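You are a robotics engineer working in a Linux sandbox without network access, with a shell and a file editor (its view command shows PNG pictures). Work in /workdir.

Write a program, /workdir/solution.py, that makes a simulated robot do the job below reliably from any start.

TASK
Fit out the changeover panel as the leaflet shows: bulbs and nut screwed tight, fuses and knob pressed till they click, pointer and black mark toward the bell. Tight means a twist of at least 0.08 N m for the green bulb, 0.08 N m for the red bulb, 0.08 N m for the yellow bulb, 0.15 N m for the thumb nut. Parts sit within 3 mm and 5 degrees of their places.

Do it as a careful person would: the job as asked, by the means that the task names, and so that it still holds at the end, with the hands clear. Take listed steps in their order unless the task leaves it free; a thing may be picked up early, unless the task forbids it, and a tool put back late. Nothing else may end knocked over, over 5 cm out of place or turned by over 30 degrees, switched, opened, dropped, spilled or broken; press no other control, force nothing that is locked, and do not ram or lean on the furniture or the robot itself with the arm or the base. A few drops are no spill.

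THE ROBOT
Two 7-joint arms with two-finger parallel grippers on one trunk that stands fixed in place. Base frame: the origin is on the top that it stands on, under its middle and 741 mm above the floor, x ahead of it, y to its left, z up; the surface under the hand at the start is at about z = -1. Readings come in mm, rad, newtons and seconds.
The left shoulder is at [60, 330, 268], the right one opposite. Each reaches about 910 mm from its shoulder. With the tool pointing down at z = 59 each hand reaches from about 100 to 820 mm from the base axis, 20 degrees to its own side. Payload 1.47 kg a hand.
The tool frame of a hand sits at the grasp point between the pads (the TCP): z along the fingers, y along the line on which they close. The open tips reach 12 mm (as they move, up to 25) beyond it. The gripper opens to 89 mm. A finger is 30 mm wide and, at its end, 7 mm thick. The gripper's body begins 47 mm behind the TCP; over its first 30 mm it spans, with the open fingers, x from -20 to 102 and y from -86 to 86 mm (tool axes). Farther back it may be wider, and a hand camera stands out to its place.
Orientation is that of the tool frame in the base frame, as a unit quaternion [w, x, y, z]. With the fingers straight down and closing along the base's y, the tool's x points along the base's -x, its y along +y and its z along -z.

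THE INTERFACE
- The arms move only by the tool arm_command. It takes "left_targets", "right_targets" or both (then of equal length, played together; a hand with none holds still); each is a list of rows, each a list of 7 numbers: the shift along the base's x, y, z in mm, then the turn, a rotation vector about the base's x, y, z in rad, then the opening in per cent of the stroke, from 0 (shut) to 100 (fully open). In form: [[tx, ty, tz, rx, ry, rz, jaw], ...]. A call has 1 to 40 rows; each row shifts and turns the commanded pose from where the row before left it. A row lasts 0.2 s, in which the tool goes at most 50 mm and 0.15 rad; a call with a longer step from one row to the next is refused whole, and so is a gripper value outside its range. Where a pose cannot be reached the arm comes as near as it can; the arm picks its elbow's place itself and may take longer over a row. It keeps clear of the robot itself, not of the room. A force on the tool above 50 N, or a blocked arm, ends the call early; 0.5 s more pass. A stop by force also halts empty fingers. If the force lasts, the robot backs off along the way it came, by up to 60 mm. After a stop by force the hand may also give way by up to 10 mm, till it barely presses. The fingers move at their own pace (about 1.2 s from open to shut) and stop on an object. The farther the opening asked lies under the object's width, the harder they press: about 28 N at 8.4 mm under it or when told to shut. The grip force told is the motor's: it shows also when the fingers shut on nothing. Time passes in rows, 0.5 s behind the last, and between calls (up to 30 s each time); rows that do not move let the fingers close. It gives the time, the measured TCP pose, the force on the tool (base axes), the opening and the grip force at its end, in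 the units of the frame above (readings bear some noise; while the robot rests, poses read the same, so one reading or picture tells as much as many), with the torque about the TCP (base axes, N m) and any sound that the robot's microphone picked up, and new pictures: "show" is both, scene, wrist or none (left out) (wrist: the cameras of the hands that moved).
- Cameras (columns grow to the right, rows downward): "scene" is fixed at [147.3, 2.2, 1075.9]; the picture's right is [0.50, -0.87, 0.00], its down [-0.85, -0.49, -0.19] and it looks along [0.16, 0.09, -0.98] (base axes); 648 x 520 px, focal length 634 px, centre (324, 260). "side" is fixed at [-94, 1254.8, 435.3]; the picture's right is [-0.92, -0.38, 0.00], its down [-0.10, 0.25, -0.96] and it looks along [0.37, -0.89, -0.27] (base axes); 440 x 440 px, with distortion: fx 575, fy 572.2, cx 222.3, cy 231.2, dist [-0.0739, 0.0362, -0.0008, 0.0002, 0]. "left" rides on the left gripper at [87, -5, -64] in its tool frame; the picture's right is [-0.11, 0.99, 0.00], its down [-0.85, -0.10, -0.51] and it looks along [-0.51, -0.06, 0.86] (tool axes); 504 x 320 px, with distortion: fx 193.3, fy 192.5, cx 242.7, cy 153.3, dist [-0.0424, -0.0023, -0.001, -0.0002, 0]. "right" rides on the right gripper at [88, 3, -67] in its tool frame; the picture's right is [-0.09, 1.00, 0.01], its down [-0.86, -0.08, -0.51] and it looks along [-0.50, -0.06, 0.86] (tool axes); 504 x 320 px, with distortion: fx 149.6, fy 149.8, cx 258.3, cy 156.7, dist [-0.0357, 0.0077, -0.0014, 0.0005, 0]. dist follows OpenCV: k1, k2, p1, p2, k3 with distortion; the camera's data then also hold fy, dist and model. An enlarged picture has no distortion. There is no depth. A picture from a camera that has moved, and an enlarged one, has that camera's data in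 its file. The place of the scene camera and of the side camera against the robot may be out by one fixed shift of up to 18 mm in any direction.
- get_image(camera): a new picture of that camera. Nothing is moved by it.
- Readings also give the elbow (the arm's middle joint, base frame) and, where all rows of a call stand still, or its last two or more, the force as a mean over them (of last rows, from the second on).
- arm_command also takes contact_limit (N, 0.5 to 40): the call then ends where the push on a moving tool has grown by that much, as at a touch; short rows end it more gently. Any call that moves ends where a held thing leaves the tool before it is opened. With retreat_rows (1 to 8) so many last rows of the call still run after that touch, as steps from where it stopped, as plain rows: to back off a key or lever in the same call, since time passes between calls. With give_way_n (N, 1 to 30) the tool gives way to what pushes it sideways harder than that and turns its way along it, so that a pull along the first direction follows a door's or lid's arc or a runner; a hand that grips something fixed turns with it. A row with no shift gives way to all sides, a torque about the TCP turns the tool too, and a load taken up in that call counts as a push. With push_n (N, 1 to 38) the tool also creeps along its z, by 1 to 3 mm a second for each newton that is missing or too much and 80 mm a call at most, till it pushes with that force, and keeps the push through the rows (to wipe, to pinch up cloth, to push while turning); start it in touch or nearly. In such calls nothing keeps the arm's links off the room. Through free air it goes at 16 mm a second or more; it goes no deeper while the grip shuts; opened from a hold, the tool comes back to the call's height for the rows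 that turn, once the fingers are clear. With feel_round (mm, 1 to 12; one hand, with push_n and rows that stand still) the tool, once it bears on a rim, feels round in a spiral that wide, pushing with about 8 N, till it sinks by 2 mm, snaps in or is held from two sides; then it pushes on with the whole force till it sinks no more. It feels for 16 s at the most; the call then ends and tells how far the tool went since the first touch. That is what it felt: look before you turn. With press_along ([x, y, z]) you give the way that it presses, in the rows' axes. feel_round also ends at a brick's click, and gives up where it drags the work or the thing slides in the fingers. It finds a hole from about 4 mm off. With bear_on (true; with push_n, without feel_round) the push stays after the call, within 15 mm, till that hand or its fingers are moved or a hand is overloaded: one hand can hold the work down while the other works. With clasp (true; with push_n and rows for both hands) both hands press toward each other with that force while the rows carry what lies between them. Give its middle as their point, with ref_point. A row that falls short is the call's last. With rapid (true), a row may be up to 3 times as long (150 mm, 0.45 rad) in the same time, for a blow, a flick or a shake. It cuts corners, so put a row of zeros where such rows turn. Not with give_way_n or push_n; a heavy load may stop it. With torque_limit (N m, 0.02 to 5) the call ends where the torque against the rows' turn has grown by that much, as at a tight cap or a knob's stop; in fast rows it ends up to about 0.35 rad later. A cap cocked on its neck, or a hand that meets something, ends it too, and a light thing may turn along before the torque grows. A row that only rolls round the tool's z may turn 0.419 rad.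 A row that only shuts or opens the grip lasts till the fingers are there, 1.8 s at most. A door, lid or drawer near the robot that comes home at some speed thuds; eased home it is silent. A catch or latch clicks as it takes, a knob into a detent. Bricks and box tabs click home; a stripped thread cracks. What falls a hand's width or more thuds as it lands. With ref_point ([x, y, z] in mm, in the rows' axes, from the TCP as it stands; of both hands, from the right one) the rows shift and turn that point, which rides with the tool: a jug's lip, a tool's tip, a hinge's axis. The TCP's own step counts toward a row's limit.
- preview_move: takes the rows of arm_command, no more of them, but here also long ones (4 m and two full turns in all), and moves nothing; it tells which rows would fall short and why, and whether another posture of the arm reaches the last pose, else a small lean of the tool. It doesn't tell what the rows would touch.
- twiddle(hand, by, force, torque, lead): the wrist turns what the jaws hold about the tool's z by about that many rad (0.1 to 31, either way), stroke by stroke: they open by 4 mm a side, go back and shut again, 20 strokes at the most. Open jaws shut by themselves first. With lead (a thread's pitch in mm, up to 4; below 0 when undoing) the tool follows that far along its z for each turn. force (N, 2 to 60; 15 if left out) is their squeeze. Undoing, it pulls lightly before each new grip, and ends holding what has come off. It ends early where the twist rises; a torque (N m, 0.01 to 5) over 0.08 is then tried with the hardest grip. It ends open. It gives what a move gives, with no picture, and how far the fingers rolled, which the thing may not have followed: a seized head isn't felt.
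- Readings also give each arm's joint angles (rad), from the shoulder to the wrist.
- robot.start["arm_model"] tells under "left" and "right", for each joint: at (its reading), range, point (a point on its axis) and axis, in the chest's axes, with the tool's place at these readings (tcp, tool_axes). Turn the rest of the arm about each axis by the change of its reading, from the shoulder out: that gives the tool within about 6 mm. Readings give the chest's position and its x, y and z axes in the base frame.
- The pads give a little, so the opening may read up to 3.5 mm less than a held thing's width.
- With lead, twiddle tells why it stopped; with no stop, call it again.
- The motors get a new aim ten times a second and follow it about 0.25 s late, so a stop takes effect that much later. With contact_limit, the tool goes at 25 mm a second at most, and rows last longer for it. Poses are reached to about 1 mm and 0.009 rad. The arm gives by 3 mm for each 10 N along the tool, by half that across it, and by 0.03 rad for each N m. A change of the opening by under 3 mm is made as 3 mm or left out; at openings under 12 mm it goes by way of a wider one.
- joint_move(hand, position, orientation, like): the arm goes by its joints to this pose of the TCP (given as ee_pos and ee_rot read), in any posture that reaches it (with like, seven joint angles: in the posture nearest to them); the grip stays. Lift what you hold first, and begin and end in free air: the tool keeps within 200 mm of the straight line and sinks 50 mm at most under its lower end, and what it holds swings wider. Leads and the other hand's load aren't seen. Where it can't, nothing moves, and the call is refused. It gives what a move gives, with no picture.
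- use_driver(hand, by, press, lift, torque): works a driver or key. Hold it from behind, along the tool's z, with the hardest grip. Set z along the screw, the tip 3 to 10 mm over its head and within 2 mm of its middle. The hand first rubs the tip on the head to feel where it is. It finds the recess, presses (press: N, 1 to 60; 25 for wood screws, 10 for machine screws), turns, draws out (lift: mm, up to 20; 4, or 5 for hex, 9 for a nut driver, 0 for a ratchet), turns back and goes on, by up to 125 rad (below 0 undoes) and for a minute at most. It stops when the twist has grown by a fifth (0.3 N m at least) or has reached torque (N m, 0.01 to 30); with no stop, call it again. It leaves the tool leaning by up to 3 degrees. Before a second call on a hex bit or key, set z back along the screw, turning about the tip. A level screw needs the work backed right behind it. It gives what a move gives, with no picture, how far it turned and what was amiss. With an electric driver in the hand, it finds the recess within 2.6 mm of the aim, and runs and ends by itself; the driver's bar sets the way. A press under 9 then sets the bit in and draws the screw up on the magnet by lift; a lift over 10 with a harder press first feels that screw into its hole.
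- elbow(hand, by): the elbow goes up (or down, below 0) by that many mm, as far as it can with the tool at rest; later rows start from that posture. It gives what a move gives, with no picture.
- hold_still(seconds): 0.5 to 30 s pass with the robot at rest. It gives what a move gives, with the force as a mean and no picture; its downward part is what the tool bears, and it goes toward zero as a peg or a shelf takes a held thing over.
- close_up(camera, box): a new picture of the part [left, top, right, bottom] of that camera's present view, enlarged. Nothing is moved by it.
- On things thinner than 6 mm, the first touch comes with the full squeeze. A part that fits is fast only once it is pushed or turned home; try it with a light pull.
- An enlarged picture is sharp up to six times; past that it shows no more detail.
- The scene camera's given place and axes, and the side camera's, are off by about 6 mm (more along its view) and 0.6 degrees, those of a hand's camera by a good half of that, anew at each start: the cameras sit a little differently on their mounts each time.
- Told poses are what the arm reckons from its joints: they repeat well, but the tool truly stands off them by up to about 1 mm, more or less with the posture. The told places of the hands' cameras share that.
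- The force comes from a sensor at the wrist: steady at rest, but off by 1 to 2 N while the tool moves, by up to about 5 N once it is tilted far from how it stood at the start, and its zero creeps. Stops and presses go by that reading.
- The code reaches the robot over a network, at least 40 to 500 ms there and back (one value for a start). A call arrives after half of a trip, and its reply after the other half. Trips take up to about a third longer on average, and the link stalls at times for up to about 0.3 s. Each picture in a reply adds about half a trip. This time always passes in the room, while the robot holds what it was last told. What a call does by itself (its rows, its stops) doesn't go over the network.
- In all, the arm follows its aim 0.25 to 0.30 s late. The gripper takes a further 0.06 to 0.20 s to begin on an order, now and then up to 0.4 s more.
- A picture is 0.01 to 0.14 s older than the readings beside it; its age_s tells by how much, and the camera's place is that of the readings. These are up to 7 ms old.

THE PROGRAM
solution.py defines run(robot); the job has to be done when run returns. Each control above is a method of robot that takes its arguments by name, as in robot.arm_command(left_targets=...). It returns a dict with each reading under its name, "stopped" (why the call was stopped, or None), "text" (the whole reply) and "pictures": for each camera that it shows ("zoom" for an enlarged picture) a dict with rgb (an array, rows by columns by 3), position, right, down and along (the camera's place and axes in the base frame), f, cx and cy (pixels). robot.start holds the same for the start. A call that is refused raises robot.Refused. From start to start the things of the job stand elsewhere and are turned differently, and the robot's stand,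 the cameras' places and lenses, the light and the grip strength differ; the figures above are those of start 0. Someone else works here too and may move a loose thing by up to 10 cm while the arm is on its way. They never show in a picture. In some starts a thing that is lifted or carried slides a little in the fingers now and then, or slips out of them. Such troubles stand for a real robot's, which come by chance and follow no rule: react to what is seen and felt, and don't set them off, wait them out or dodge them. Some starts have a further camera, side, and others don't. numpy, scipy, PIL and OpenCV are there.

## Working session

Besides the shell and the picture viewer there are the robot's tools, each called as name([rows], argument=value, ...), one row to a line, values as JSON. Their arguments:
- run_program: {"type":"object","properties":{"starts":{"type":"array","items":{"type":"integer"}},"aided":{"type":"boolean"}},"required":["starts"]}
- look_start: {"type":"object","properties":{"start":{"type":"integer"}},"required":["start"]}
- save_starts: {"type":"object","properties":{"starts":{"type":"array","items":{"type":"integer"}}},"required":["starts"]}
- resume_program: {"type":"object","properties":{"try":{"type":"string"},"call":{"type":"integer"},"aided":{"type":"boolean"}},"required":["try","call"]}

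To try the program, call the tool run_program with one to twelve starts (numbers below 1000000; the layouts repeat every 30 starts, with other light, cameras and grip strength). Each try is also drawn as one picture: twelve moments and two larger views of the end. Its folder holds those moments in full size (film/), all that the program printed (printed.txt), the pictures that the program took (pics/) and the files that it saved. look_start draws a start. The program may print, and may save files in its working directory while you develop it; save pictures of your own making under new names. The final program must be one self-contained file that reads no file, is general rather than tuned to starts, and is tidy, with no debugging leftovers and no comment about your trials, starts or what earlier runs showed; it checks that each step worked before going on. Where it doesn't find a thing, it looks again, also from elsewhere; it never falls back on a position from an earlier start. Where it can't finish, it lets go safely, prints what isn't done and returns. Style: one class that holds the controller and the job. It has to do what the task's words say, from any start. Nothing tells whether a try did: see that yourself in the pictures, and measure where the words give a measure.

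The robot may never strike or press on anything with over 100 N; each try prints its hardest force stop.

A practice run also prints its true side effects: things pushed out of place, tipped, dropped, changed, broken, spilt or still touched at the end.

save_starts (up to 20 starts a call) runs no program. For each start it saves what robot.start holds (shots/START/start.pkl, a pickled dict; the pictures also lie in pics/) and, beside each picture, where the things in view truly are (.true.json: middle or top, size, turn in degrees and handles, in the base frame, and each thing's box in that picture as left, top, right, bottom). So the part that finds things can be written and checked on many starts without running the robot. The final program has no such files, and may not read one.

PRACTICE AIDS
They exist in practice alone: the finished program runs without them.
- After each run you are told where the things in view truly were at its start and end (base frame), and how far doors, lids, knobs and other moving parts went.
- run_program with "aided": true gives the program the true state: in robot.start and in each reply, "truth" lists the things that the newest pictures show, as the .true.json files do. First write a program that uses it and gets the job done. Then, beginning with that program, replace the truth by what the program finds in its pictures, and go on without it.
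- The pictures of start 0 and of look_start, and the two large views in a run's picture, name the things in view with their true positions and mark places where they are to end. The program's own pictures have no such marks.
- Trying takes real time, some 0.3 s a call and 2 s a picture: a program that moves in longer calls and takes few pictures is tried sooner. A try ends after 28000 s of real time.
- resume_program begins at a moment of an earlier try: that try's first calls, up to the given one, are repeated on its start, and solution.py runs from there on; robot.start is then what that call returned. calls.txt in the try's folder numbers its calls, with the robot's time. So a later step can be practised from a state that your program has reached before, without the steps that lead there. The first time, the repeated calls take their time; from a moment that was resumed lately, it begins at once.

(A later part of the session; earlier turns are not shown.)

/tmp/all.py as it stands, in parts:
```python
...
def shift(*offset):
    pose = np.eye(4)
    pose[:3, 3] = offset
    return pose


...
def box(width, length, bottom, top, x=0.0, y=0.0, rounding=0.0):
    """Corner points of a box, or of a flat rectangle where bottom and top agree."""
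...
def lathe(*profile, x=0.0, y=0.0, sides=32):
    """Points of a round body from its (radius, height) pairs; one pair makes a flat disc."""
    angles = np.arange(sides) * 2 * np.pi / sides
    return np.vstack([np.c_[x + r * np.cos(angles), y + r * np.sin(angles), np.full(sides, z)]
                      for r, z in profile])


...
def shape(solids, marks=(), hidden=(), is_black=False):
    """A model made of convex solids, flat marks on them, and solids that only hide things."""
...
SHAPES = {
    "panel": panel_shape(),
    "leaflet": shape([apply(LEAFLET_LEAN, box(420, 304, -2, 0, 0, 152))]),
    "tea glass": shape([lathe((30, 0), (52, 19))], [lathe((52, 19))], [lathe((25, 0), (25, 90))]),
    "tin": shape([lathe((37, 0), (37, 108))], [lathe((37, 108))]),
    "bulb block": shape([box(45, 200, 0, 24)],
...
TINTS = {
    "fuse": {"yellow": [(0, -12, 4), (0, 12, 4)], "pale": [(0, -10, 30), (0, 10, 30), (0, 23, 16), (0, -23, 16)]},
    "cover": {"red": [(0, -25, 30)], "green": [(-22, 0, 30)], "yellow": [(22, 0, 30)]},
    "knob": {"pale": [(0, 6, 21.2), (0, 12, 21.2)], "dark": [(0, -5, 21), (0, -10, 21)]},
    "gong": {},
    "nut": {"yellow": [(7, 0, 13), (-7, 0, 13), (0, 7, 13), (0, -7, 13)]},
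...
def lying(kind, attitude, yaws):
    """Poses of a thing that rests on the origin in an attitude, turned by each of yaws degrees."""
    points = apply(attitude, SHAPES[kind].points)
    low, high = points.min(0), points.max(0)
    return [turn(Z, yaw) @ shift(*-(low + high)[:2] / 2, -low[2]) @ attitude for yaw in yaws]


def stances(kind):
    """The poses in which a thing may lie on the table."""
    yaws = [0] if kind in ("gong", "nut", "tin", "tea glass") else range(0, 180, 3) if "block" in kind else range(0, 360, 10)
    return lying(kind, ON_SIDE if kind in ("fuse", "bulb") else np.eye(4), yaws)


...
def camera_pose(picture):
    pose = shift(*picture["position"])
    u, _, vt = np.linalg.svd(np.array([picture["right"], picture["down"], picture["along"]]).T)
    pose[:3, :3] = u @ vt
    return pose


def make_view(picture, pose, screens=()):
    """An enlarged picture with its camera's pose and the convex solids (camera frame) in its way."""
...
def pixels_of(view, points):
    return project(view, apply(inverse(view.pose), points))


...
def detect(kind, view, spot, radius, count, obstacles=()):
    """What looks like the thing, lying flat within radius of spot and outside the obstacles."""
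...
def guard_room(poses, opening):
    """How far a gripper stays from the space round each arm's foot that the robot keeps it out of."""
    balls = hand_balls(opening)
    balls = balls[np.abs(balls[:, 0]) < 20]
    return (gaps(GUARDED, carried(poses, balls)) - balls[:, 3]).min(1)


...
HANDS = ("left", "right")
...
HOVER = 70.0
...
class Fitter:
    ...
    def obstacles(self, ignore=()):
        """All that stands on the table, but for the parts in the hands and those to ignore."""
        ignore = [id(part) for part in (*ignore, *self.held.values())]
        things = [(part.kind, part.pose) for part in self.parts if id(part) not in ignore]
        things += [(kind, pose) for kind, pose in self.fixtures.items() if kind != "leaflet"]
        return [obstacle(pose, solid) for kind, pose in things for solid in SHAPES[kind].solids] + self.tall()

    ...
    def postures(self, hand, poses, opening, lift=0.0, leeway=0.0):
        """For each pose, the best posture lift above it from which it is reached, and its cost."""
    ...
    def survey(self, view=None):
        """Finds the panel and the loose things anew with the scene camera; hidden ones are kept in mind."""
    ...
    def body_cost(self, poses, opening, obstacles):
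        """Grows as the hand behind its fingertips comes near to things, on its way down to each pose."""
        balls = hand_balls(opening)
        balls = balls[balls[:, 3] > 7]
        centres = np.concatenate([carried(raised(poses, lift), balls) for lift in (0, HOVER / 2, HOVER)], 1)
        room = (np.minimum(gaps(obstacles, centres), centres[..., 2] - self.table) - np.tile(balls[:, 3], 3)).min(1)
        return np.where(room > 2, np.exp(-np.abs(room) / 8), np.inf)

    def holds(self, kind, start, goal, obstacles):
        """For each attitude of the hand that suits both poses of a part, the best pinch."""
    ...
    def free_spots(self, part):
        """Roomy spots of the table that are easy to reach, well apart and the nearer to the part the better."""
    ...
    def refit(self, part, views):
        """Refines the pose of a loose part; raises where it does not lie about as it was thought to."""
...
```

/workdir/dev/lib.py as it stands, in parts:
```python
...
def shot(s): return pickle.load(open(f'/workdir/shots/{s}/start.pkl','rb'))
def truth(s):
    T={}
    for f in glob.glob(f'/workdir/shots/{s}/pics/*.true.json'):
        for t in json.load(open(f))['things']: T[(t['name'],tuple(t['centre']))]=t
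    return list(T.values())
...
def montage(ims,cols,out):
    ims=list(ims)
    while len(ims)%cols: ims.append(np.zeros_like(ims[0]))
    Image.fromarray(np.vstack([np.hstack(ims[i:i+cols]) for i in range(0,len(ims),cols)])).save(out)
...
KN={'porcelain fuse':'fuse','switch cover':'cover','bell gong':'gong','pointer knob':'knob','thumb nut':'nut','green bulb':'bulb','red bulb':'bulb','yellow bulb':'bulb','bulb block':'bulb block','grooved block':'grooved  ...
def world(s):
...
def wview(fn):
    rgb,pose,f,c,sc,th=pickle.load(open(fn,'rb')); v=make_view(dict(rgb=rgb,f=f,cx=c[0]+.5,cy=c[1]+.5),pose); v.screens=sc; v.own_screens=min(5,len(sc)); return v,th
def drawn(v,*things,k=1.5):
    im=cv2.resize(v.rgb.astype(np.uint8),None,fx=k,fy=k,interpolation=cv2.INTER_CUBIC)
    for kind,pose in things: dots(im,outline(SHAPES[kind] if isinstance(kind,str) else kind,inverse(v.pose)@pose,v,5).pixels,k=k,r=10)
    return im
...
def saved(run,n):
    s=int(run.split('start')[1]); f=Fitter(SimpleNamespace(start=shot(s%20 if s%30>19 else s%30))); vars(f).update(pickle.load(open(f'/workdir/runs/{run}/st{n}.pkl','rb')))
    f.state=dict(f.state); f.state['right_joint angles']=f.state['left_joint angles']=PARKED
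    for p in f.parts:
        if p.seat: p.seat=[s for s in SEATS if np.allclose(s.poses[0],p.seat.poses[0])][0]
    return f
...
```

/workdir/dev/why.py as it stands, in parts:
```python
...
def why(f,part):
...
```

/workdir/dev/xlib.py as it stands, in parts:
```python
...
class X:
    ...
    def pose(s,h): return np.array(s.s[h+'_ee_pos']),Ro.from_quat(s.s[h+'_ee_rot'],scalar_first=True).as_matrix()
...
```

```bash
cd /workdir && cat > dev/t.py <<'EOF'
__name__='x'; exec(open('dev/why.py').read())
f=world(18); print(f.table)
for t in truth(18): print(t['name'],t['centre'],t['foot_top_z'],t['yaw'])
p=[p for p in f.parts if p.kind=='knob'][0]
ob=f.obstacles([p]); goal=shift(*f.free_spots(p)[0])@lying(p.kind,stances(p.kind)[0],[0])[0]
for h in f.holds(p.kind,p.pose,goal,ob):
    T=(p.pose@h.pose)[None]
    print(h.width,h.opening,T[0,:3,2],T[0,:3,0],round(h.cost,1),f.body_cost(T,h.opening,ob),guard_room(T,h.opening),[f.postures(a,T,h.opening,HOVER)[1] for a in HANDS])
EOF
python3 dev/t.py
```

```text
-5.0
changeover panel [297.0, 38.0, 27.0] [-5.0, 60.0] -103.0
switch cover [251.0, -433.0, 10.0] [-5.0, 25.0] -79.0
bell gong [278.0, -274.0, 5.0] [-5.0, 15.0] -113.0
green bulb [489.0, 40.0, 9.0] [-5.0, 23.0] -63.0
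red bulb [442.0, -87.0, 9.0] [-5.0, 23.0] 135.0
yellow bulb [512.0, 436.0, 9.0] [-5.0, 23.0] 99.0
porcelain fuse [566.0, 378.0, 6.0] [-5.0, 17.0] -19.0
porcelain fuse [554.0, 254.0, 6.0] [-5.0, 17.0] 150.0
porcelain fuse [186.0, 445.0, 6.0] [-5.0, 17.0] -99.0
pointer knob [139.0, -269.0, 5.0] [-5.0, 16.0] -91.0
thumb nut [30.0, -117.0, 2.0] [-5.0, 9.0] 148.0
leaflet [637.0, -25.0, 127.0] [-5.0, 260.0] -104.0
bulb block [395.0, 242.0, 7.0] [-5.0, 19.0] -102.0
grooved block [392.0, 374.0, 4.0] [-5.0, 14.0] -138.0
12 22 [ 0.87 -0.02 -0.5 ] [-0.5   0.01 -0.87] 4.1 [inf] [-79.63] [array([inf]), array([inf])]
12 30 [-0.87  0.02 -0.5 ] [ 0.5  -0.01 -0.87] 3.3 [inf] [-1.61] [array([2.36]), array([2.35])]
12 30 [ 0.71 -0.01 -0.71] [-0.71  0.01 -0.71] 3.5 [inf] [-80.63] [array([inf]), array([inf])]
12 30 [-0.71  0.01 -0.71] [ 0.71 -0.01 -0.71] 2.6 [inf] [-5.73] [array([4.6]), array([4.8])]
12 30 [ 0.5  -0.01 -0.87] [-0.87  0.02 -0.5 ] 2.9 [0.22] [-81.55] [array([inf]), array([inf])]
12 30 [-0.5   0.01 -0.87] [ 0.87 -0.02 -0.5 ] 2.2 [0.27] [-8.3] [array([8.47]), array([9.13])]
12 30 [ 0.26 -0.   -0.97] [-0.97  0.02 -0.26] 2.3 [0.06] [-66.49] [array([inf]), array([inf])]
12 30 [-0.26  0.   -0.97] [ 0.97 -0.02 -0.26] 1.7 [0.02] [-10.58] [array([inf]), array([inf])]
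12 30 [ 0.  0. -1.] [-1.    0.02  0.  ] 1.3 [0.04] [-38.28] [array([inf]), array([inf])]
12 30 [ 0.  0. -1.] [ 1.   -0.02  0.  ] 1.3 [0.04] [-38.28] [array([inf]), array([inf])]
12 30 [-0.26  0.   -0.97] [-0.97  0.02  0.26] 1.7 [0.02] [-10.58] [array([inf]), array([inf])]
12 30 [ 0.26 -0.   -0.97] [ 0.97 -0.02  0.26] 2.3 [0.06] [-66.49] [array([inf]), array([inf])]
12 30 [-0.5   0.01 -0.87] [-0.87  0.02  0.5 ] 2.2 [0.01] [-8.3] [array([inf]), array([inf])]
12 30 [ 0.5  -0.01 -0.87] [ 0.87 -0.02  0.5 ] 2.9 [0.09] [-81.55] [array([inf]), array([inf])]
12 30 [-0.71  0.01 -0.71] [-0.71  0.01  0.71] 2.6 [0.02] [-5.73] [array([4.87]), array([5.42])]
12 30 [ 0.71 -0.01 -0.71] [ 0.71 -0.01  0.71] 3.5 [0.19] [-80.63] [array([inf]), array([inf])]
12 30 [-0.87  0.02 -0.5 ] [-0.5   0.01  0.87] 3.3 [inf] [-1.61] [array([2.36]), array([2.79])]
12 22 [ 0.87 -0.02 -0.5 ] [ 0.5  -0.01  0.87] 4.1 [inf] [-79.63] [array([inf]), array([inf])]
32 50 [-0.01 -0.71 -0.71] [ 0.01  0.71 -0.71] 5.6 [inf] [-19.29] [array([inf]), array([inf])]
32 42 [ 0.01  0.71 -0.71] [-0.01 -0.71 -0.71] 5.7 [inf] [-72.65] [array([inf]), array([inf])]
32 50 [-0.01 -0.5  -0.87] [ 0.02  0.87 -0.5 ] 4.7 [0.02] [-23.12] [array([inf]), array([inf])]
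32 50 [ 0.01  0.5  -0.87] [-0.02 -0.87 -0.5 ] 4.7 [0.07] [-64.72] [array([inf]), array([inf])]
32 42 [-0.   -0.26 -0.97] [ 0.02  0.97 -0.26] 4.4 [0.03] [-24.73] [array([inf]), array([inf])]
32 50 [ 0.    0.26 -0.97] [-0.02 -0.97 -0.26] 4.1 [0.05] [-57.85] [array([inf]), array([inf])]
32 50 [ 0.  0. -1.] [0.02 1.   0.  ] 3.4 [0.05] [-38.93] [array([inf]), array([inf])]
32 50 [ 0.  0. -1.] [-0.02 -1.    0.  ] 3.4 [0.05] [-38.93] [array([inf]), array([inf])]
32 50 [ 0.    0.26 -0.97] [0.02 0.97 0.26] 4.1 [0.05] [-57.85] [array([inf]), array([inf])]
32 42 [-0.   -0.26 -0.97] [-0.02 -0.97  0.26] 4.4 [0.03] [-24.73] [array([inf]), array([inf])]
32 50 [ 0.01  0.5  -0.87] [0.02 0.87 0.5 ] 4.7 [0.07] [-64.72] [array([inf]), array([inf])]
32 50 [-0.01 -0.5  -0.87] [-0.02 -0.87  0.5 ] 4.7 [0.02] [-23.12] [array([inf]), array([inf])]
32 42 [ 0.01  0.71 -0.71] [0.01 0.71 0.71] 5.7 [0.19] [-72.65] [array([inf]), array([inf])]
32 50 [-0.01 -0.71 -0.71] [-0.01 -0.71  0.71] 5.6 [0.03] [-19.29] [array([inf]), array([inf])]
```

View /workdir/shots/18/pics/000_scene.png

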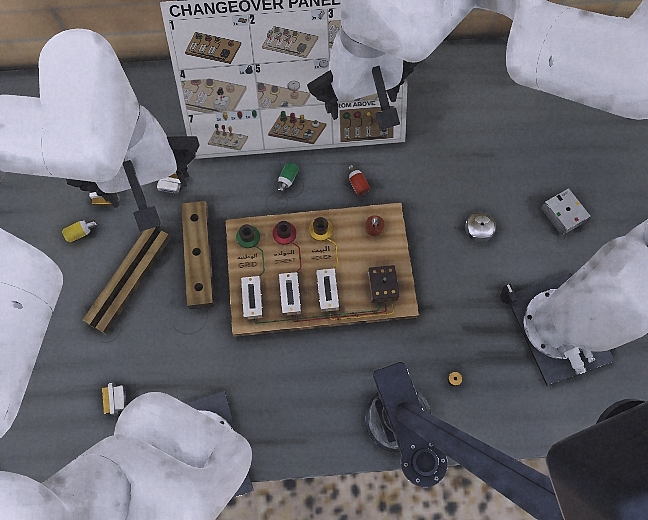

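```bash
cd /workdir && cat > dev/t.py <<'EOF'
exec(open('dev/lib.py').read())
fs=sorted(glob.glob('runs/023_start6/w*examine*.pkl'))[:3]+sorted(glob.glob('runs/023_start6/w029*refit.pkl'))[:1]
f=saved('023_start6',203); print(f.table)
V=[wview(x)[0] for x in fs]
m=shape([box(160,160,-7,0)],[box(160,160,0,0)])
montage([drawn(v,(m,shift(60,-330,0))) for v in V],2,'/tmp/a.png')
EOF
python3 dev/t.py
```

```text
-6.842275317693956
```

View /tmp/a.png

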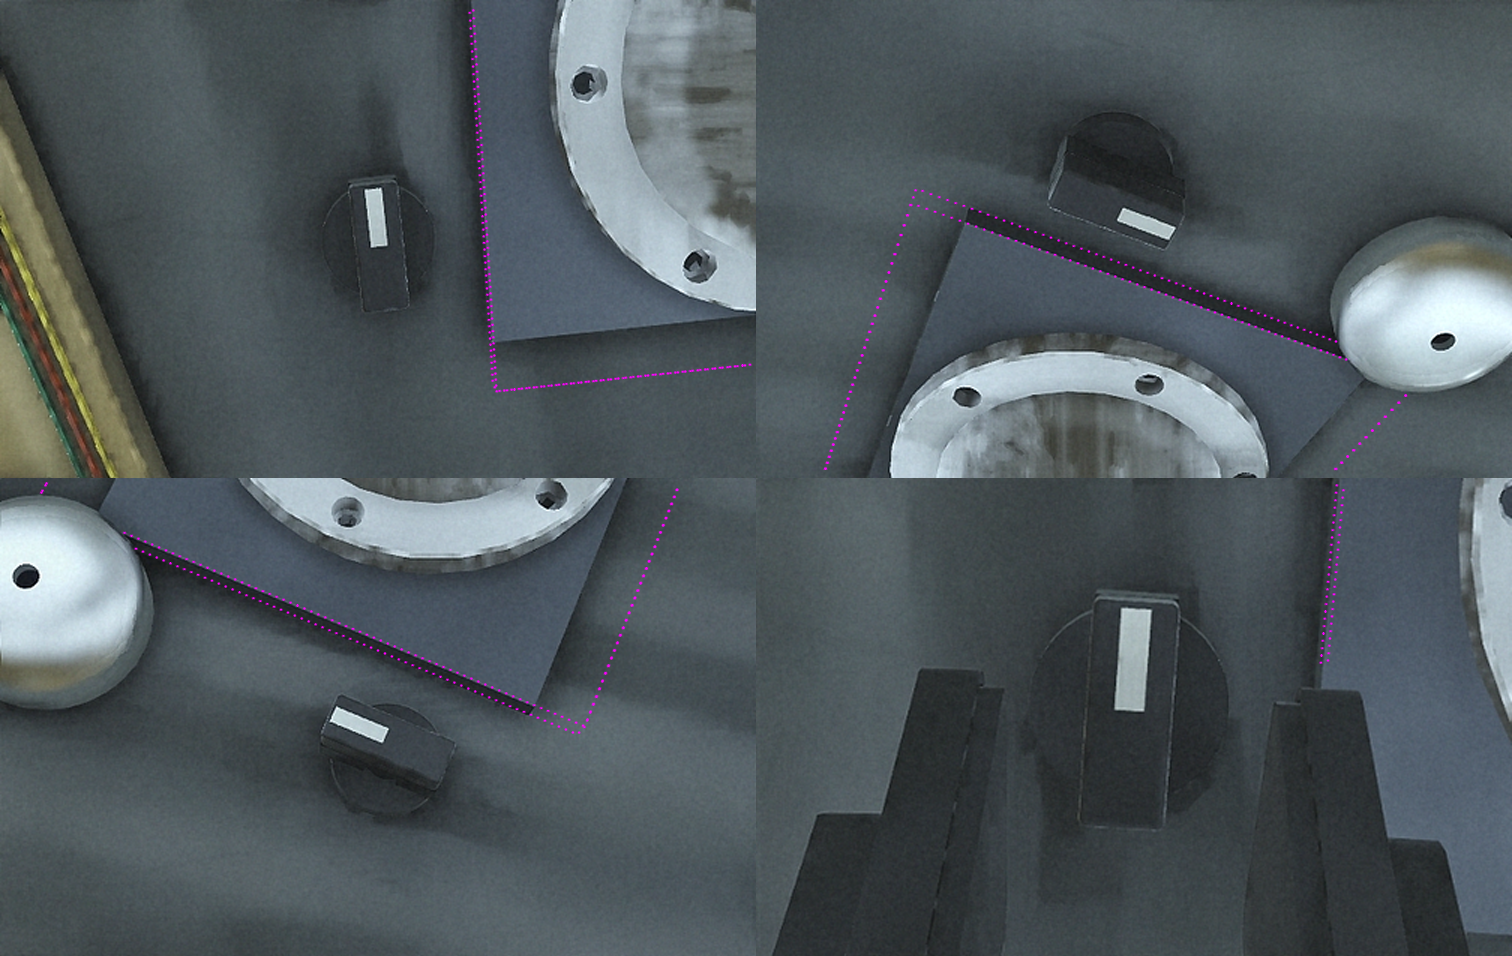

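save_starts(starts=[36,48,78,108,138])

```text
shots/36: start.pkl, pics/000_scene.true.json, pics/000_right.true.json, pics/000_left.true.json, pics/000_side.true.json
shots/48: start.pkl, pics/000_scene.true.json, pics/000_right.true.json, pics/000_left.true.json, pics/000_side.true.json
shots/78: start.pkl, pics/000_scene.true.json, pics/000_right.true.json, pics/000_left.true.json, pics/000_side.true.json
shots/108: start.pkl, pics/000_scene.true.json, pics/000_right.true.json, pics/000_left.true.json, pics/000_side.true.json
shots/138: start.pkl, pics/000_scene.true.json, pics/000_right.true.json, pics/000_left.true.json, pics/000_side.true.json
```

```bash
cd /workdir && cat > dev/t.py <<'EOF'
exec(open('dev/lib.py').read())
print([(s,[t['foot_top_z'][0] for t in truth(s) if 'panel' in t['name']][0]) for s in [*range(20),36,48,78,108,138]])
I=[]
for s in (18,48,78,108,138):
    print(s,[(t['name'][:9],t['centre'],t['yaw']) for t in truth(s) if 'knob' in t['name'] or 'panel' in t['name'] or 'green' in t['name']])
    p=shot(s)['pictures']['scene']; v=make_view(p,camera_pose(p)); u=pixels_of(v,[[120,-290,0]])[0].astype(int)
    I.append(np.array(Image.fromarray(p['rgb']).crop((u[0]-50,u[1]-50,u[0]+50,u[1]+50)).resize((300,300),3)))
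montage(I,5,'/tmp/a.png')
EOF
python3 dev/t.py
```

```text
[(0, -1.0), (1, -6.0), (2, -4.0), (3, -1.0), (4, -10.0), (5, -10.0), (6, -6.0), (7, -6.0), (8, -6.0), (9, -3.0), (10, -9.0), (11, -1.0), (12, -9.0), (13, -4.0), (14, -6.0), (15, -8.0), (16, -6.0), (17, -4.0), (18, -5.0), (19, -6.0), (36, -3.0), (48, -2.0), (78, -9.0), (108, -4.0), (138, -1.0)]
18 [('changeove', [297.0, 38.0, 27.0], -103.0), ('green bul', [489.0, 40.0, 9.0], -63.0), ('pointer k', [139.0, -269.0, 5.0], -91.0)]
48 [('changeove', [346.0, 232.0, 31.0], -103.0), ('green bul', [538.0, 234.0, 12.0], -63.0), ('pointer k', [188.0, -75.0, 9.0], -91.0)]
78 [('changeove', [297.0, 38.0, 23.0], -103.0), ('green bul', [489.0, 40.0, 5.0], -63.0), ('pointer k', [139.0, -269.0, 1.0], -91.0)]
108 [('changeove', [297.0, 38.0, 29.0], -103.0), ('green bul', [489.0, 40.0, 10.0], -63.0), ('pointer k', [139.0, -269.0, 7.0], -91.0)]
138 [('changeove', [346.0, 232.0, 32.0], -103.0), ('green bul', [538.0, 234.0, 13.0], -63.0), ('pointer k', [188.0, -75.0, 10.0], -91.0)]
```

View /tmp/a.png

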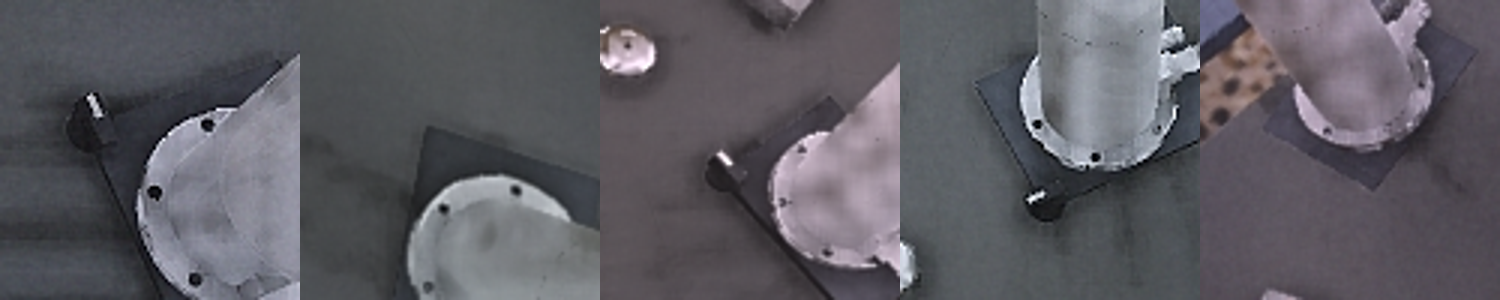

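save_starts(starts=[30,31,32,33,34,35,37,38,39,40,41,42,43,44,45,46,47,49])

```text
shots/30: start.pkl, pics/000_scene.true.json, pics/000_right.true.json, pics/000_left.true.json, pics/000_side.true.json
shots/31: start.pkl, pics/000_scene.true.json, pics/000_right.true.json, pics/000_left.true.json, pics/000_side.true.json
shots/32: start.pkl, pics/000_scene.true.json, pics/000_right.true.json, pics/000_left.true.json, pics/000_side.true.json
shots/33: start.pkl, pics/000_scene.true.json, pics/000_right.true.json, pics/000_left.true.json, pics/000_side.true.json
shots/34: start.pkl, pics/000_scene.true.json, pics/000_right.true.json, pics/000_left.true.json, pics/000_side.true.json
shots/35: start.pkl, pics/000_scene.true.json, pics/000_right.true.json, pics/000_left.true.json, pics/000_side.true.json
shots/37: start.pkl, pics/000_scene.true.json, pics/000_right.true.json, pics/000_left.true.json, pics/000_side.true.json
shots/38: start.pkl, pics/000_scene.true.json, pics/000_right.true.json, pics/000_left.true.json, pics/000_side.true.json
shots/39: start.pkl, pics/000_scene.true.json, pics/000_right.true.json, pics/000_left.true.json, pics/000_side.true.json
shots/40: start.pkl, pics/000_scene.true.json, pics/000_right.true.json, pics/000_left.true.json, pics/000_side.true.json
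shots/41: start.pkl, pics/000_scene.true.json, pics/000_right.true.json, pics/000_left.true.json, pics/000_side.true.json
shots/42: start.pkl, pics/000_scene.true.json, pics/000_right.true.json, pics/000_left.true.json, pics/000_side.true.json
shots/43: start.pkl, pics/000_scene.true.json, pics/000_right.true.json, pics/000_left.true.json, pics/000_side.true.json
shots/44: start.pkl, pics/000_scene.true.json, pics/000_right.true.json, pics/000_left.true.json, pics/000_side.true.json
shots/45: start.pkl, pics/000_scene.true.json, pics/000_right.true.json, pics/000_left.true.json, pics/000_side.true.json
shots/46: start.pkl, pics/000_scene.true.json, pics/000_right.true.json, pics/000_left.true.json, pics/000_side.true.json
shots/47: start.pkl, pics/000_scene.true.json, pics/000_right.true.json, pics/000_left.true.json, pics/000_side.true.json
shots/49: start.pkl, pics/000_scene.true.json, pics/000_right.true.json, pics/000_left.true.json, pics/000_side.true.json
```

save_starts(starts=[60,61,62,63,64,65,66,67,68,69,70,71,72,73,74,75,76,77,79])

```text
shots/60: start.pkl, pics/000_scene.true.json, pics/000_right.true.json, pics/000_left.true.json, pics/000_side.true.json
shots/61: start.pkl, pics/000_scene.true.json, pics/000_right.true.json, pics/000_left.true.json, pics/000_side.true.json
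shots/62: start.pkl, pics/000_scene.true.json, pics/000_right.true.json, pics/000_left.true.json, pics/000_side.true.json
shots/63: start.pkl, pics/000_scene.true.json, pics/000_right.true.json, pics/000_left.true.json, pics/000_side.true.json
shots/64: start.pkl, pics/000_scene.true.json, pics/000_right.true.json, pics/000_left.true.json, pics/000_side.true.json
shots/65: start.pkl, pics/000_scene.true.json, pics/000_right.true.json, pics/000_left.true.json, pics/000_side.true.json
shots/66: start.pkl, pics/000_scene.true.json, pics/000_right.true.json, pics/000_left.true.json, pics/000_side.true.json
shots/67: start.pkl, pics/000_scene.true.json, pics/000_right.true.json, pics/000_left.true.json, pics/000_side.true.json
shots/68: start.pkl, pics/000_scene.true.json, pics/000_right.true.json, pics/000_left.true.json, pics/000_side.true.json
shots/69: start.pkl, pics/000_scene.true.json, pics/000_right.true.json, pics/000_left.true.json, pics/000_side.true.json
shots/70: start.pkl, pics/000_scene.true.json, pics/000_right.true.json, pics/000_left.true.json, pics/000_side.true.json
shots/71: start.pkl, pics/000_scene.true.json, pics/000_right.true.json, pics/000_left.true.json, pics/000_side.true.json
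shots/72: start.pkl, pics/000_scene.true.json, pics/000_right.true.json, pics/000_left.true.json, pics/000_side.true.json
shots/73: start.pkl, pics/000_scene.true.json, pics/000_right.true.json, pics/000_left.true.json, pics/000_side.true.json
shots/74: start.pkl, pics/000_scene.true.json, pics/000_right.true.json, pics/000_left.true.json, pics/000_side.true.json
shots/75: start.pkl, pics/000_scene.true.json, pics/000_right.true.json, pics/000_left.true.json, pics/000_side.true.json
shots/76: start.pkl, pics/000_scene.true.json, pics/000_right.true.json, pics/000_left.true.json, pics/000_side.true.json
shots/77: start.pkl, pics/000_scene.true.json, pics/000_right.true.json, pics/000_left.true.json, pics/000_side.true.json
shots/79: start.pkl, pics/000_scene.true.json, pics/000_right.true.json, pics/000_left.true.json, pics/000_side.true.json
```

```bash
cd /workdir && cat > dev/t.py <<'EOF'
exec(open('dev/lib.py').read())
for l in range(20):
    o=[]
    for s in (l,l+30,l+60):
        T=truth(s); p=[t for t in T if 'panel' in t['name']][0]; P=np.array([t['centre'] for t in T if t['name'] in KN])
        o.append(f"{s}: p{p['centre'][:2]} {p['yaw']} n{len(P)} x{P[:,0].min():.0f}..{P[:,0].max():.0f} y{P[:,1].min():.0f}..{P[:,1].max():.0f}".replace('.0',''))
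    print(' | '.join(o))
montage([shot(s)['pictures']['scene']['rgb'][:480,:640] if shot(s)['pictures']['scene']['rgb'].shape[0]>=480 and shot(s)['pictures']['scene']['rgb'].shape[1]>=640 else cv2.resize(shot(s)['pictures']['scene']['rgb'],(640,480)) for s in (48,138)],2,'/tmp/a.png')
EOF
python3 dev/t.py
```

```text
0: p[299, 65] -85 n12 x160..485 y-318..487 | 30: p[299, 65] -85 n12 x160..484 y-318..487 | 60: p[299, 65] -85 n12 x160..484 y-318..487
1: p[373, -145] -80 n12 x74..539 y-482..230 | 31: p[373, -145] -80 n12 x74..539 y-482..230 | 61: p[373, -145] -80 n12 x74..539 y-482..230
2: p[273, -43] -81 n12 x41..480 y-484..381 | 32: p[273, -43] -81 n12 x41..480 y-484..381 | 62: p[273, -43] -81 n12 x41..480 y-484..381
3: p[296, 135] -95 n12 x92..520 y-266..549 | 33: p[296, 135] -95 n12 x92..520 y-266..549 | 63: p[296, 135] -95 n12 x92..520 y-266..549
4: p[357, -85] -72 n12 x89..474 y-467..328 | 34: p[357, -85] -72 n12 x89..474 y-467..328 | 64: p[357, -85] -72 n12 x89..474 y-467..328
5: p[298, 62] -104 n12 x222..582 y-363..537 | 35: p[298, 62] -104 n12 x222..582 y-363..537 | 65: p[298, 62] -104 n12 x222..582 y-363..537
6: p[343, -205] -80 n12 x70..578 y-526..236 | 36: p[289, 192] -80 n12 x16..525 y-129..632 | 66: p[289, 192] -80 n12 x16..525 y-129..632
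7: p[309, -61] -77 n12 x87..482 y-509..331 | 37: p[309, -61] -77 n12 x87..482 y-509..331 | 67: p[309, -61] -77 n12 x87..482 y-509..331
8: p[313, -180] -85 n12 x135..491 y-645..271 | 38: p[313, -180] -85 n12 x135..491 y-645..271 | 68: p[313, -180] -85 n12 x135..491 y-645..271
9: p[348, -39] -92 n12 x179..507 y-390..383 | 39: p[348, -39] -92 n12 x179..507 y-390..383 | 69: p[356, 61] -92 n12 x187..515 y-290..482
10: p[330, -192] -94 n12 x83..592 y-488..229 | 40: p[330, -192] -94 n12 x83..592 y-488..229 | 70: p[330, -192] -94 n12 x83..592 y-488..229
11: p[382, -142] -77 n12 x100..467 y-520..279 | 41: p[382, -142] -77 n12 x100..467 y-520..279 | 71: p[382, -142] -77 n12 x100..467 y-520..279
12: p[305, -141] -86 n12 x77..564 y-533..288 | 42: p[305, -141] -86 n12 x77..564 y-533..288 | 72: p[305, -141] -86 n12 x77..564 y-533..288
13: p[410, -176] -82 n12 x84..607 y-516..229 | 43: p[410, -176] -82 n12 x84..607 y-516..229 | 73: p[410, -176] -82 n12 x84..607 y-516..229
14: p[280, -109] 19 n12 x105..478 y-466..298 | 44: p[280, -109] 19 n12 x105..478 y-466..298 | 74: p[280, -109] 19 n12 x105..478 y-466..298
15: p[321, -26] -98 n12 x34..491 y-388..371 | 45: p[321, -25] -98 n12 x34..491 y-387..371 | 75: p[321, -25] -98 n12 x34..491 y-387..371
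16: p[387, -117] -77 n12 x123..477 y-507..311 | 46: p[387, -117] -77 n12 x123..477 y-507..311 | 76: p[387, -117] -77 n12 x123..477 y-507..311
17: p[382, -198] -80 n12 x104..536 y-553..275 | 47: p[382, -198] -80 n12 x104..536 y-553..275 | 77: p[382, -198] -80 n12 x104..536 y-553..275
18: p[297, 38] -103 n12 x30..566 y-433..445 | 48: p[346, 232] -103 n12 x79..615 y-239..639 | 78: p[297, 38] -103 n12 x30..566 y-433..445
19: p[334, -44] -93 n12 x95..517 y-433..411 | 49: p[334, -44] -93 n12 x95..517 y-433..411 | 79: p[328, -144] -93 n12 x89..511 y-533..311
```

View /tmp/a.png

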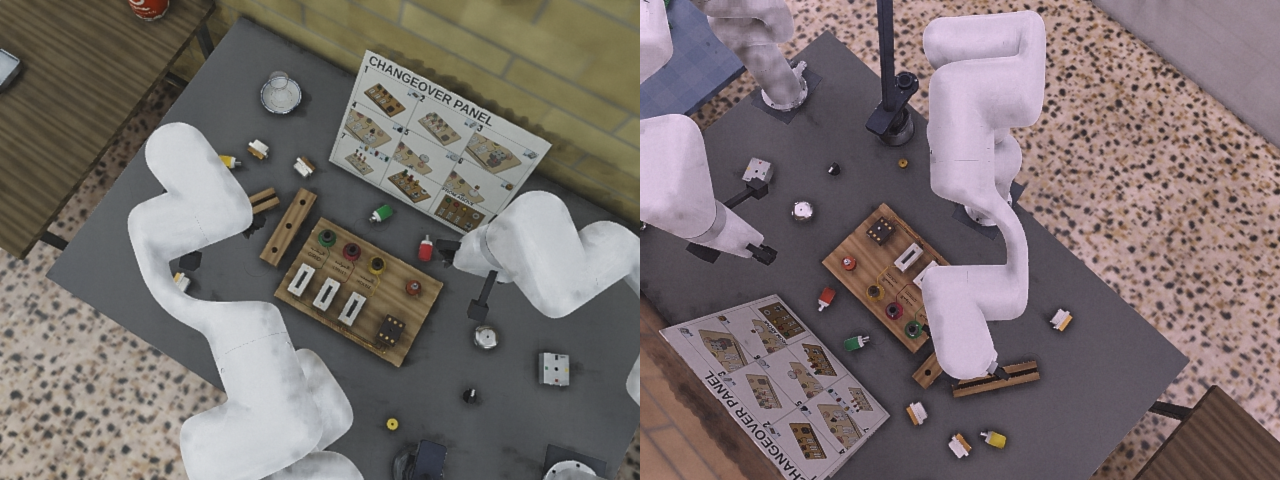

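```bash
cd /workdir && cat > dev/t.py <<'EOF'
exec(open('dev/lib.py').read())
I=[]
for s,c in ((48,'side'),(138,'side'),(36,'side'),(66,'side'),(36,'scene'),(66,'scene'),(138,'right'),(36,'right'),(66,'right')):
    p=shot(s)['pictures'].get(c)
    if p: I.append(cv2.resize(p['rgb'],(480,400))); print(s,c,p['position'])
montage(I,3,'/tmp/a.png')
EOF
python3 dev/t.py
```

```text
48 side [ 349.1 1196.   398.1]
138 side [ 201.5 1149.8  563. ]
36 side [ 536.4 -674.2  469.8]
66 side [ 485.4 -719.7  372.9]
36 scene [  29.7  -79.5 1145.6]
66 scene [  -8.8  -14.1 1155.9]
138 right [375.2  21.9 379.7]
36 right [370.6   3.2 354.5]
66 right [366.9  29.4 388. ]
```

View /tmp/a.png

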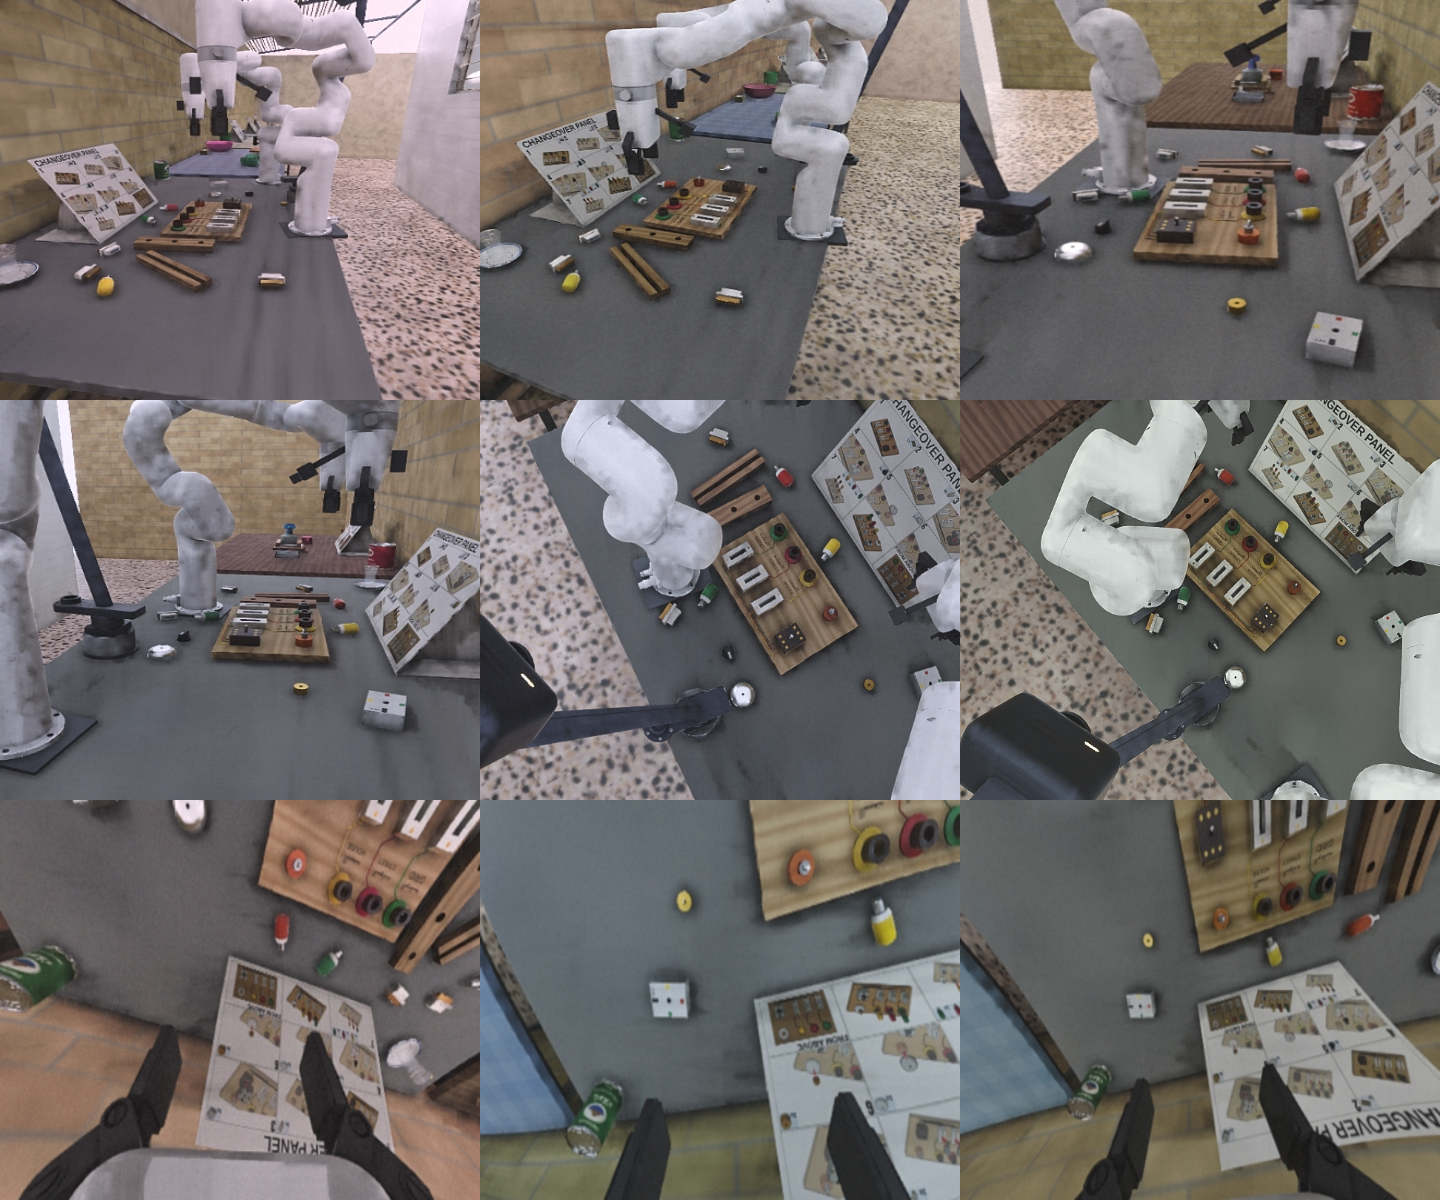

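```bash
cd /workdir && cat > dev/t.py <<'EOF'
exec(open('dev/lib.py').read())
I=[]
for d in sorted(glob.glob('runs/02[23]_start*')):
    s=int(d.split('start')[1]); fs=sorted(glob.glob(d+'/w*survey.pkl'))
    if not fs: continue
    v,th=wview(fs[0]); f=world(s); g=[p for p in f.parts if p.kind=='gong'][0]
    found=sorted([t for sp in itertools.product((130,480),(-540,-180,180,540)) for t in detect('gong',v,np.r_[sp,f.table],190,3,f.obstacles([g]))],key=worth_of,reverse=True)
    print(d,[(round(t.worth,2),(t.pose-g.pose)[:2,3].round().tolist()) for t in found[:4]])
    u=(pixels_of(v,g.pose[None,:3,3])[0]*2).astype(int); im=drawn(v,('gong',found[0].pose),k=2)
    I.append(np.array(Image.fromarray(im).crop((u[0]-130,u[1]-130,u[0]+130,u[1]+130))))
montage(I,6,'/tmp/a.png')
EOF
python3 dev/t.py
```

```text
runs/022_start0 [(np.float32(1.67), [-0.0, 1.0])]
runs/022_start1 [(np.float32(1.06), [264.0, 803.0]), (np.float32(1.05), [5.0, -5.0]), (np.float32(0.7), [245.0, 807.0]), (np.float32(0.69), [254.0, 787.0])]
runs/022_start13 [(np.float32(1.22), [-1.0, -1.0]), (np.float32(0.84), [331.0, 786.0]), (np.float32(0.76), [331.0, 724.0]), (np.float32(0.72), [313.0, 728.0])]
runs/022_start16 [(np.float32(1.42), [1.0, 0.0]), (np.float32(1.14), [146.0, 858.0]), (np.float32(1.08), [-1.0, 4.0]), (np.float32(0.75), [-42.0, 955.0])]
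runs/022_start2 [(np.float32(1.08), [311.0, 1012.0]), (np.float32(0.94), [7.0, -5.0]), (np.float32(0.72), [68.0, 1149.0])]
runs/022_start3 [(np.float32(1.15), [198.0, -137.0]), (np.float32(1.15), [7.0, -1.0])]
runs/022_start5 [(np.float32(1.18), [7.0, -4.0]), (np.float32(1.17), [7.0, -2.0]), (np.float32(1.12), [344.0, 800.0]), (np.float32(0.56), [-100.0, 560.0])]
runs/022_start6 [(np.float32(1.05), [370.0, 739.0]), (np.float32(0.96), [400.0, 772.0]), (np.float32(0.78), [354.0, 728.0]), (np.float32(0.65), [349.0, 746.0])]
runs/022_start8 [(np.float32(1.05), [8.0, -4.0]), (np.float32(0.53), [131.0, -35.0])]
runs/022_start9 [(np.float32(1.44), [1.0, 1.0]), (np.float32(0.71), [268.0, -177.0])]
runs/023_start2 [(np.float32(1.05), [313.0, 1012.0]), (np.float32(0.76), [7.0, 1139.0]), (np.float32(0.64), [345.0, 1012.0])]
runs/023_start6 [(np.float32(1.39), [-0.0, 0.0]), (np.float32(1.09), [369.0, 740.0]), (np.float32(0.98), [399.0, 773.0]), (np.float32(0.78), [353.0, 730.0])]
```

View /tmp/a.png

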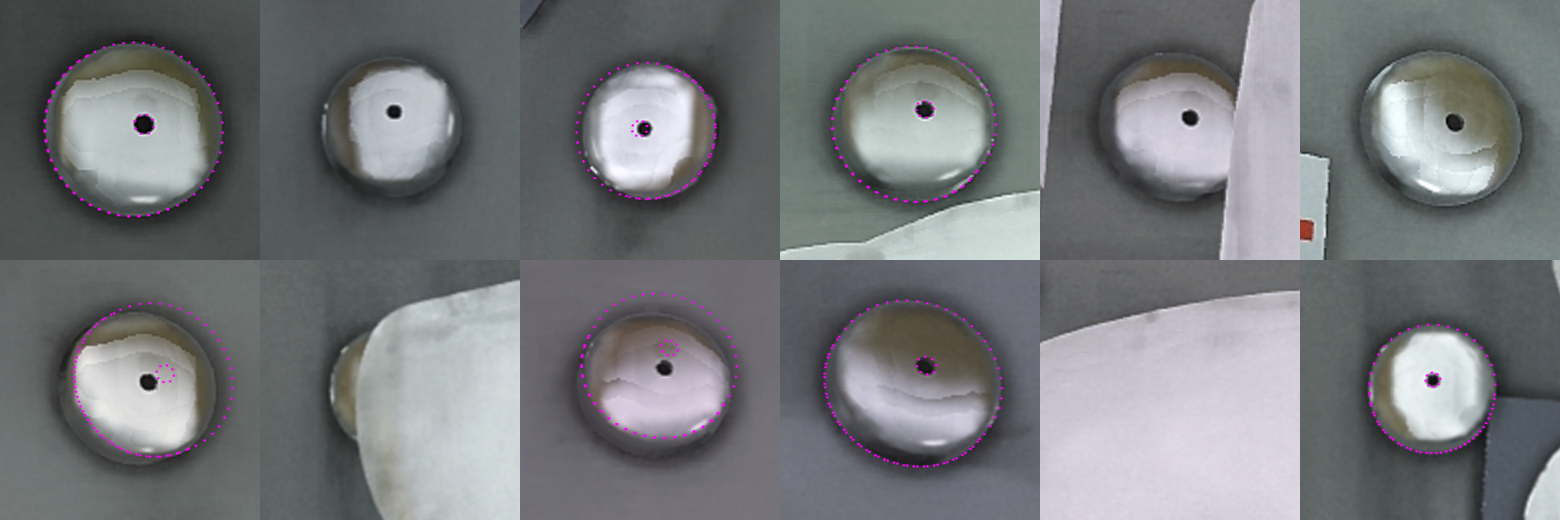

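```bash
cd /workdir && cat > dev/t.py <<'EOF'
exec(open('dev/lib.py').read())
V=[]
for d in sorted(glob.glob('runs/0[12]?_start*')):
    s=int(d.split('start')[1]); fs=sorted(glob.glob(d+'/w*survey.pkl'))
    if fs: V.append((d,wview(fs[0])[0],world(s)))
for n,tints in ((6,{}),(6,{"dark":[(0,0,20)]})):
  SHAPES['gong']=shape([lathe((28.1, 0), (28, 10), (25.8, 14), (18, 17.3), (10, 19.2), (3.2, 20), sides=48)],[lathe((28.1, 0), sides=48)]+[lathe((3.2, 20))]*n); TINTS['gong']=tints
  print(n,tints)
  for d,v,f in V:
    g=[p for p in f.parts if p.kind=='gong'][0]
    found=sorted([t for sp in itertools.product((130,480),(-540,-180,180,540)) for t in detect('gong',v,np.r_[sp,f.table],190,3,f.obstacles([g]))],key=worth_of,reverse=True)
    print(d[5:],[(round(float(t.worth),2),(t.pose-g.pose)[:2,3].round().astype(int).tolist()) for t in found[:3]])
EOF
python3 dev/t.py
```

```text
6 {}
015_start0 [(1.63, [1, 1])]
015_start1 [(1.22, [0, 1]), (0.81, [263, 802]), (0.56, [-377, -141])]
015_start3 [(1.5, [2, 0]), (1.05, [199, -134])]
015_start7 [(1.42, [0, 0]), (1.34, [0, 0])]
019_start0 [(1.64, [0, 0])]
019_start1 [(1.21, [0, 0]), (0.81, [264, 802]), (0.61, [-377, -140])]
019_start3 [(1.48, [2, 0]), (1.04, [199, -134])]
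019_start4 [(1.45, [1, -1]), (1.43, [1, -1]), (0.77, [235, 792])]
019_start7 [(1.41, [0, 0]), (1.32, [0, 0])]
019_start9 [(1.45, [1, 1]), (0.59, [269, -183])]
022_start0 [(1.65, [0, 1])]
022_start1 [(1.22, [0, 1]), (0.8, [264, 803]), (0.57, [-377, -141])]
022_start13 [(1.29, [0, 1])]
022_start16 [(1.44, [1, 1]), (0.87, [146, 858]), (0.62, [129, 869])]
022_start2 [(1.16, [1, 0]), (0.78, [311, 1012]), (0.63, [304, 1030])]
022_start3 [(1.5, [1, -1]), (1.08, [198, -137])]
022_start5 [(1.45, [1, 0]), (1.4, [1, 0]), (0.82, [344, 800])]
022_start6 [(0.9, [369, 739]), (0.83, [400, 772]), (0.51, [349, 747])]
022_start8 [(1.16, [0, 0])]
022_start9 [(1.45, [1, 1]), (0.59, [264, -179])]
023_start2 [(0.76, [313, 1012]), (0.68, [7, 1139]), (0.63, [305, 1030])]
023_start6 [(1.39, [0, 0]), (0.9, [369, 740]), (0.79, [399, 774])]
6 {'dark': [(0, 0, 20)]}
015_start0 [(1.63, [1, 1])]
015_start1 [(1.22, [0, 1]), (0.56, [-377, -141]), (-0.19, [263, 802])]
015_start3 [(1.5, [2, 0]), (1.05, [199, -134])]
015_start7 [(1.42, [0, 0]), (1.34, [0, 0])]
019_start0 [(1.64, [0, 0])]
019_start1 [(1.21, [0, 0]), (0.61, [-377, -140]), (-0.19, [264, 802])]
019_start3 [(1.48, [2, 0]), (1.04, [199, -134])]
019_start4 [(1.45, [1, -1]), (1.43, [1, -1]), (-0.23, [235, 792])]
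019_start7 [(1.41, [0, 0]), (1.32, [0, 0])]
019_start9 [(1.45, [1, 1]), (-0.41, [269, -183])]
022_start0 [(1.65, [0, 1])]
022_start1 [(1.22, [0, 1]), (0.57, [-377, -141]), (-0.2, [264, 803])]
022_start13 [(1.29, [0, 1])]
022_start16 [(1.44, [1, 1]), (-0.13, [146, 858]), (-0.38, [129, 869])]
022_start2 [(1.16, [1, 0]), (0.59, [-202, 1106]), (-0.22, [311, 1012])]
022_start3 [(1.5, [1, -1]), (1.08, [198, -137])]
022_start5 [(1.45, [1, 0]), (1.4, [1, 0]), (-0.18, [344, 800])]
022_start6 [(-0.1, [369, 739]), (-0.17, [400, 772]), (-0.49, [349, 747])]
022_start8 [(1.16, [0, 0])]
022_start9 [(1.45, [1, 1]), (-0.41, [264, -179])]
023_start2 [(0.68, [7, 1139]), (-0.24, [313, 1012]), (-0.37, [305, 1030])]
023_start6 [(1.39, [0, 0]), (-0.1, [369, 740]), (-0.21, [399, 774])]
```

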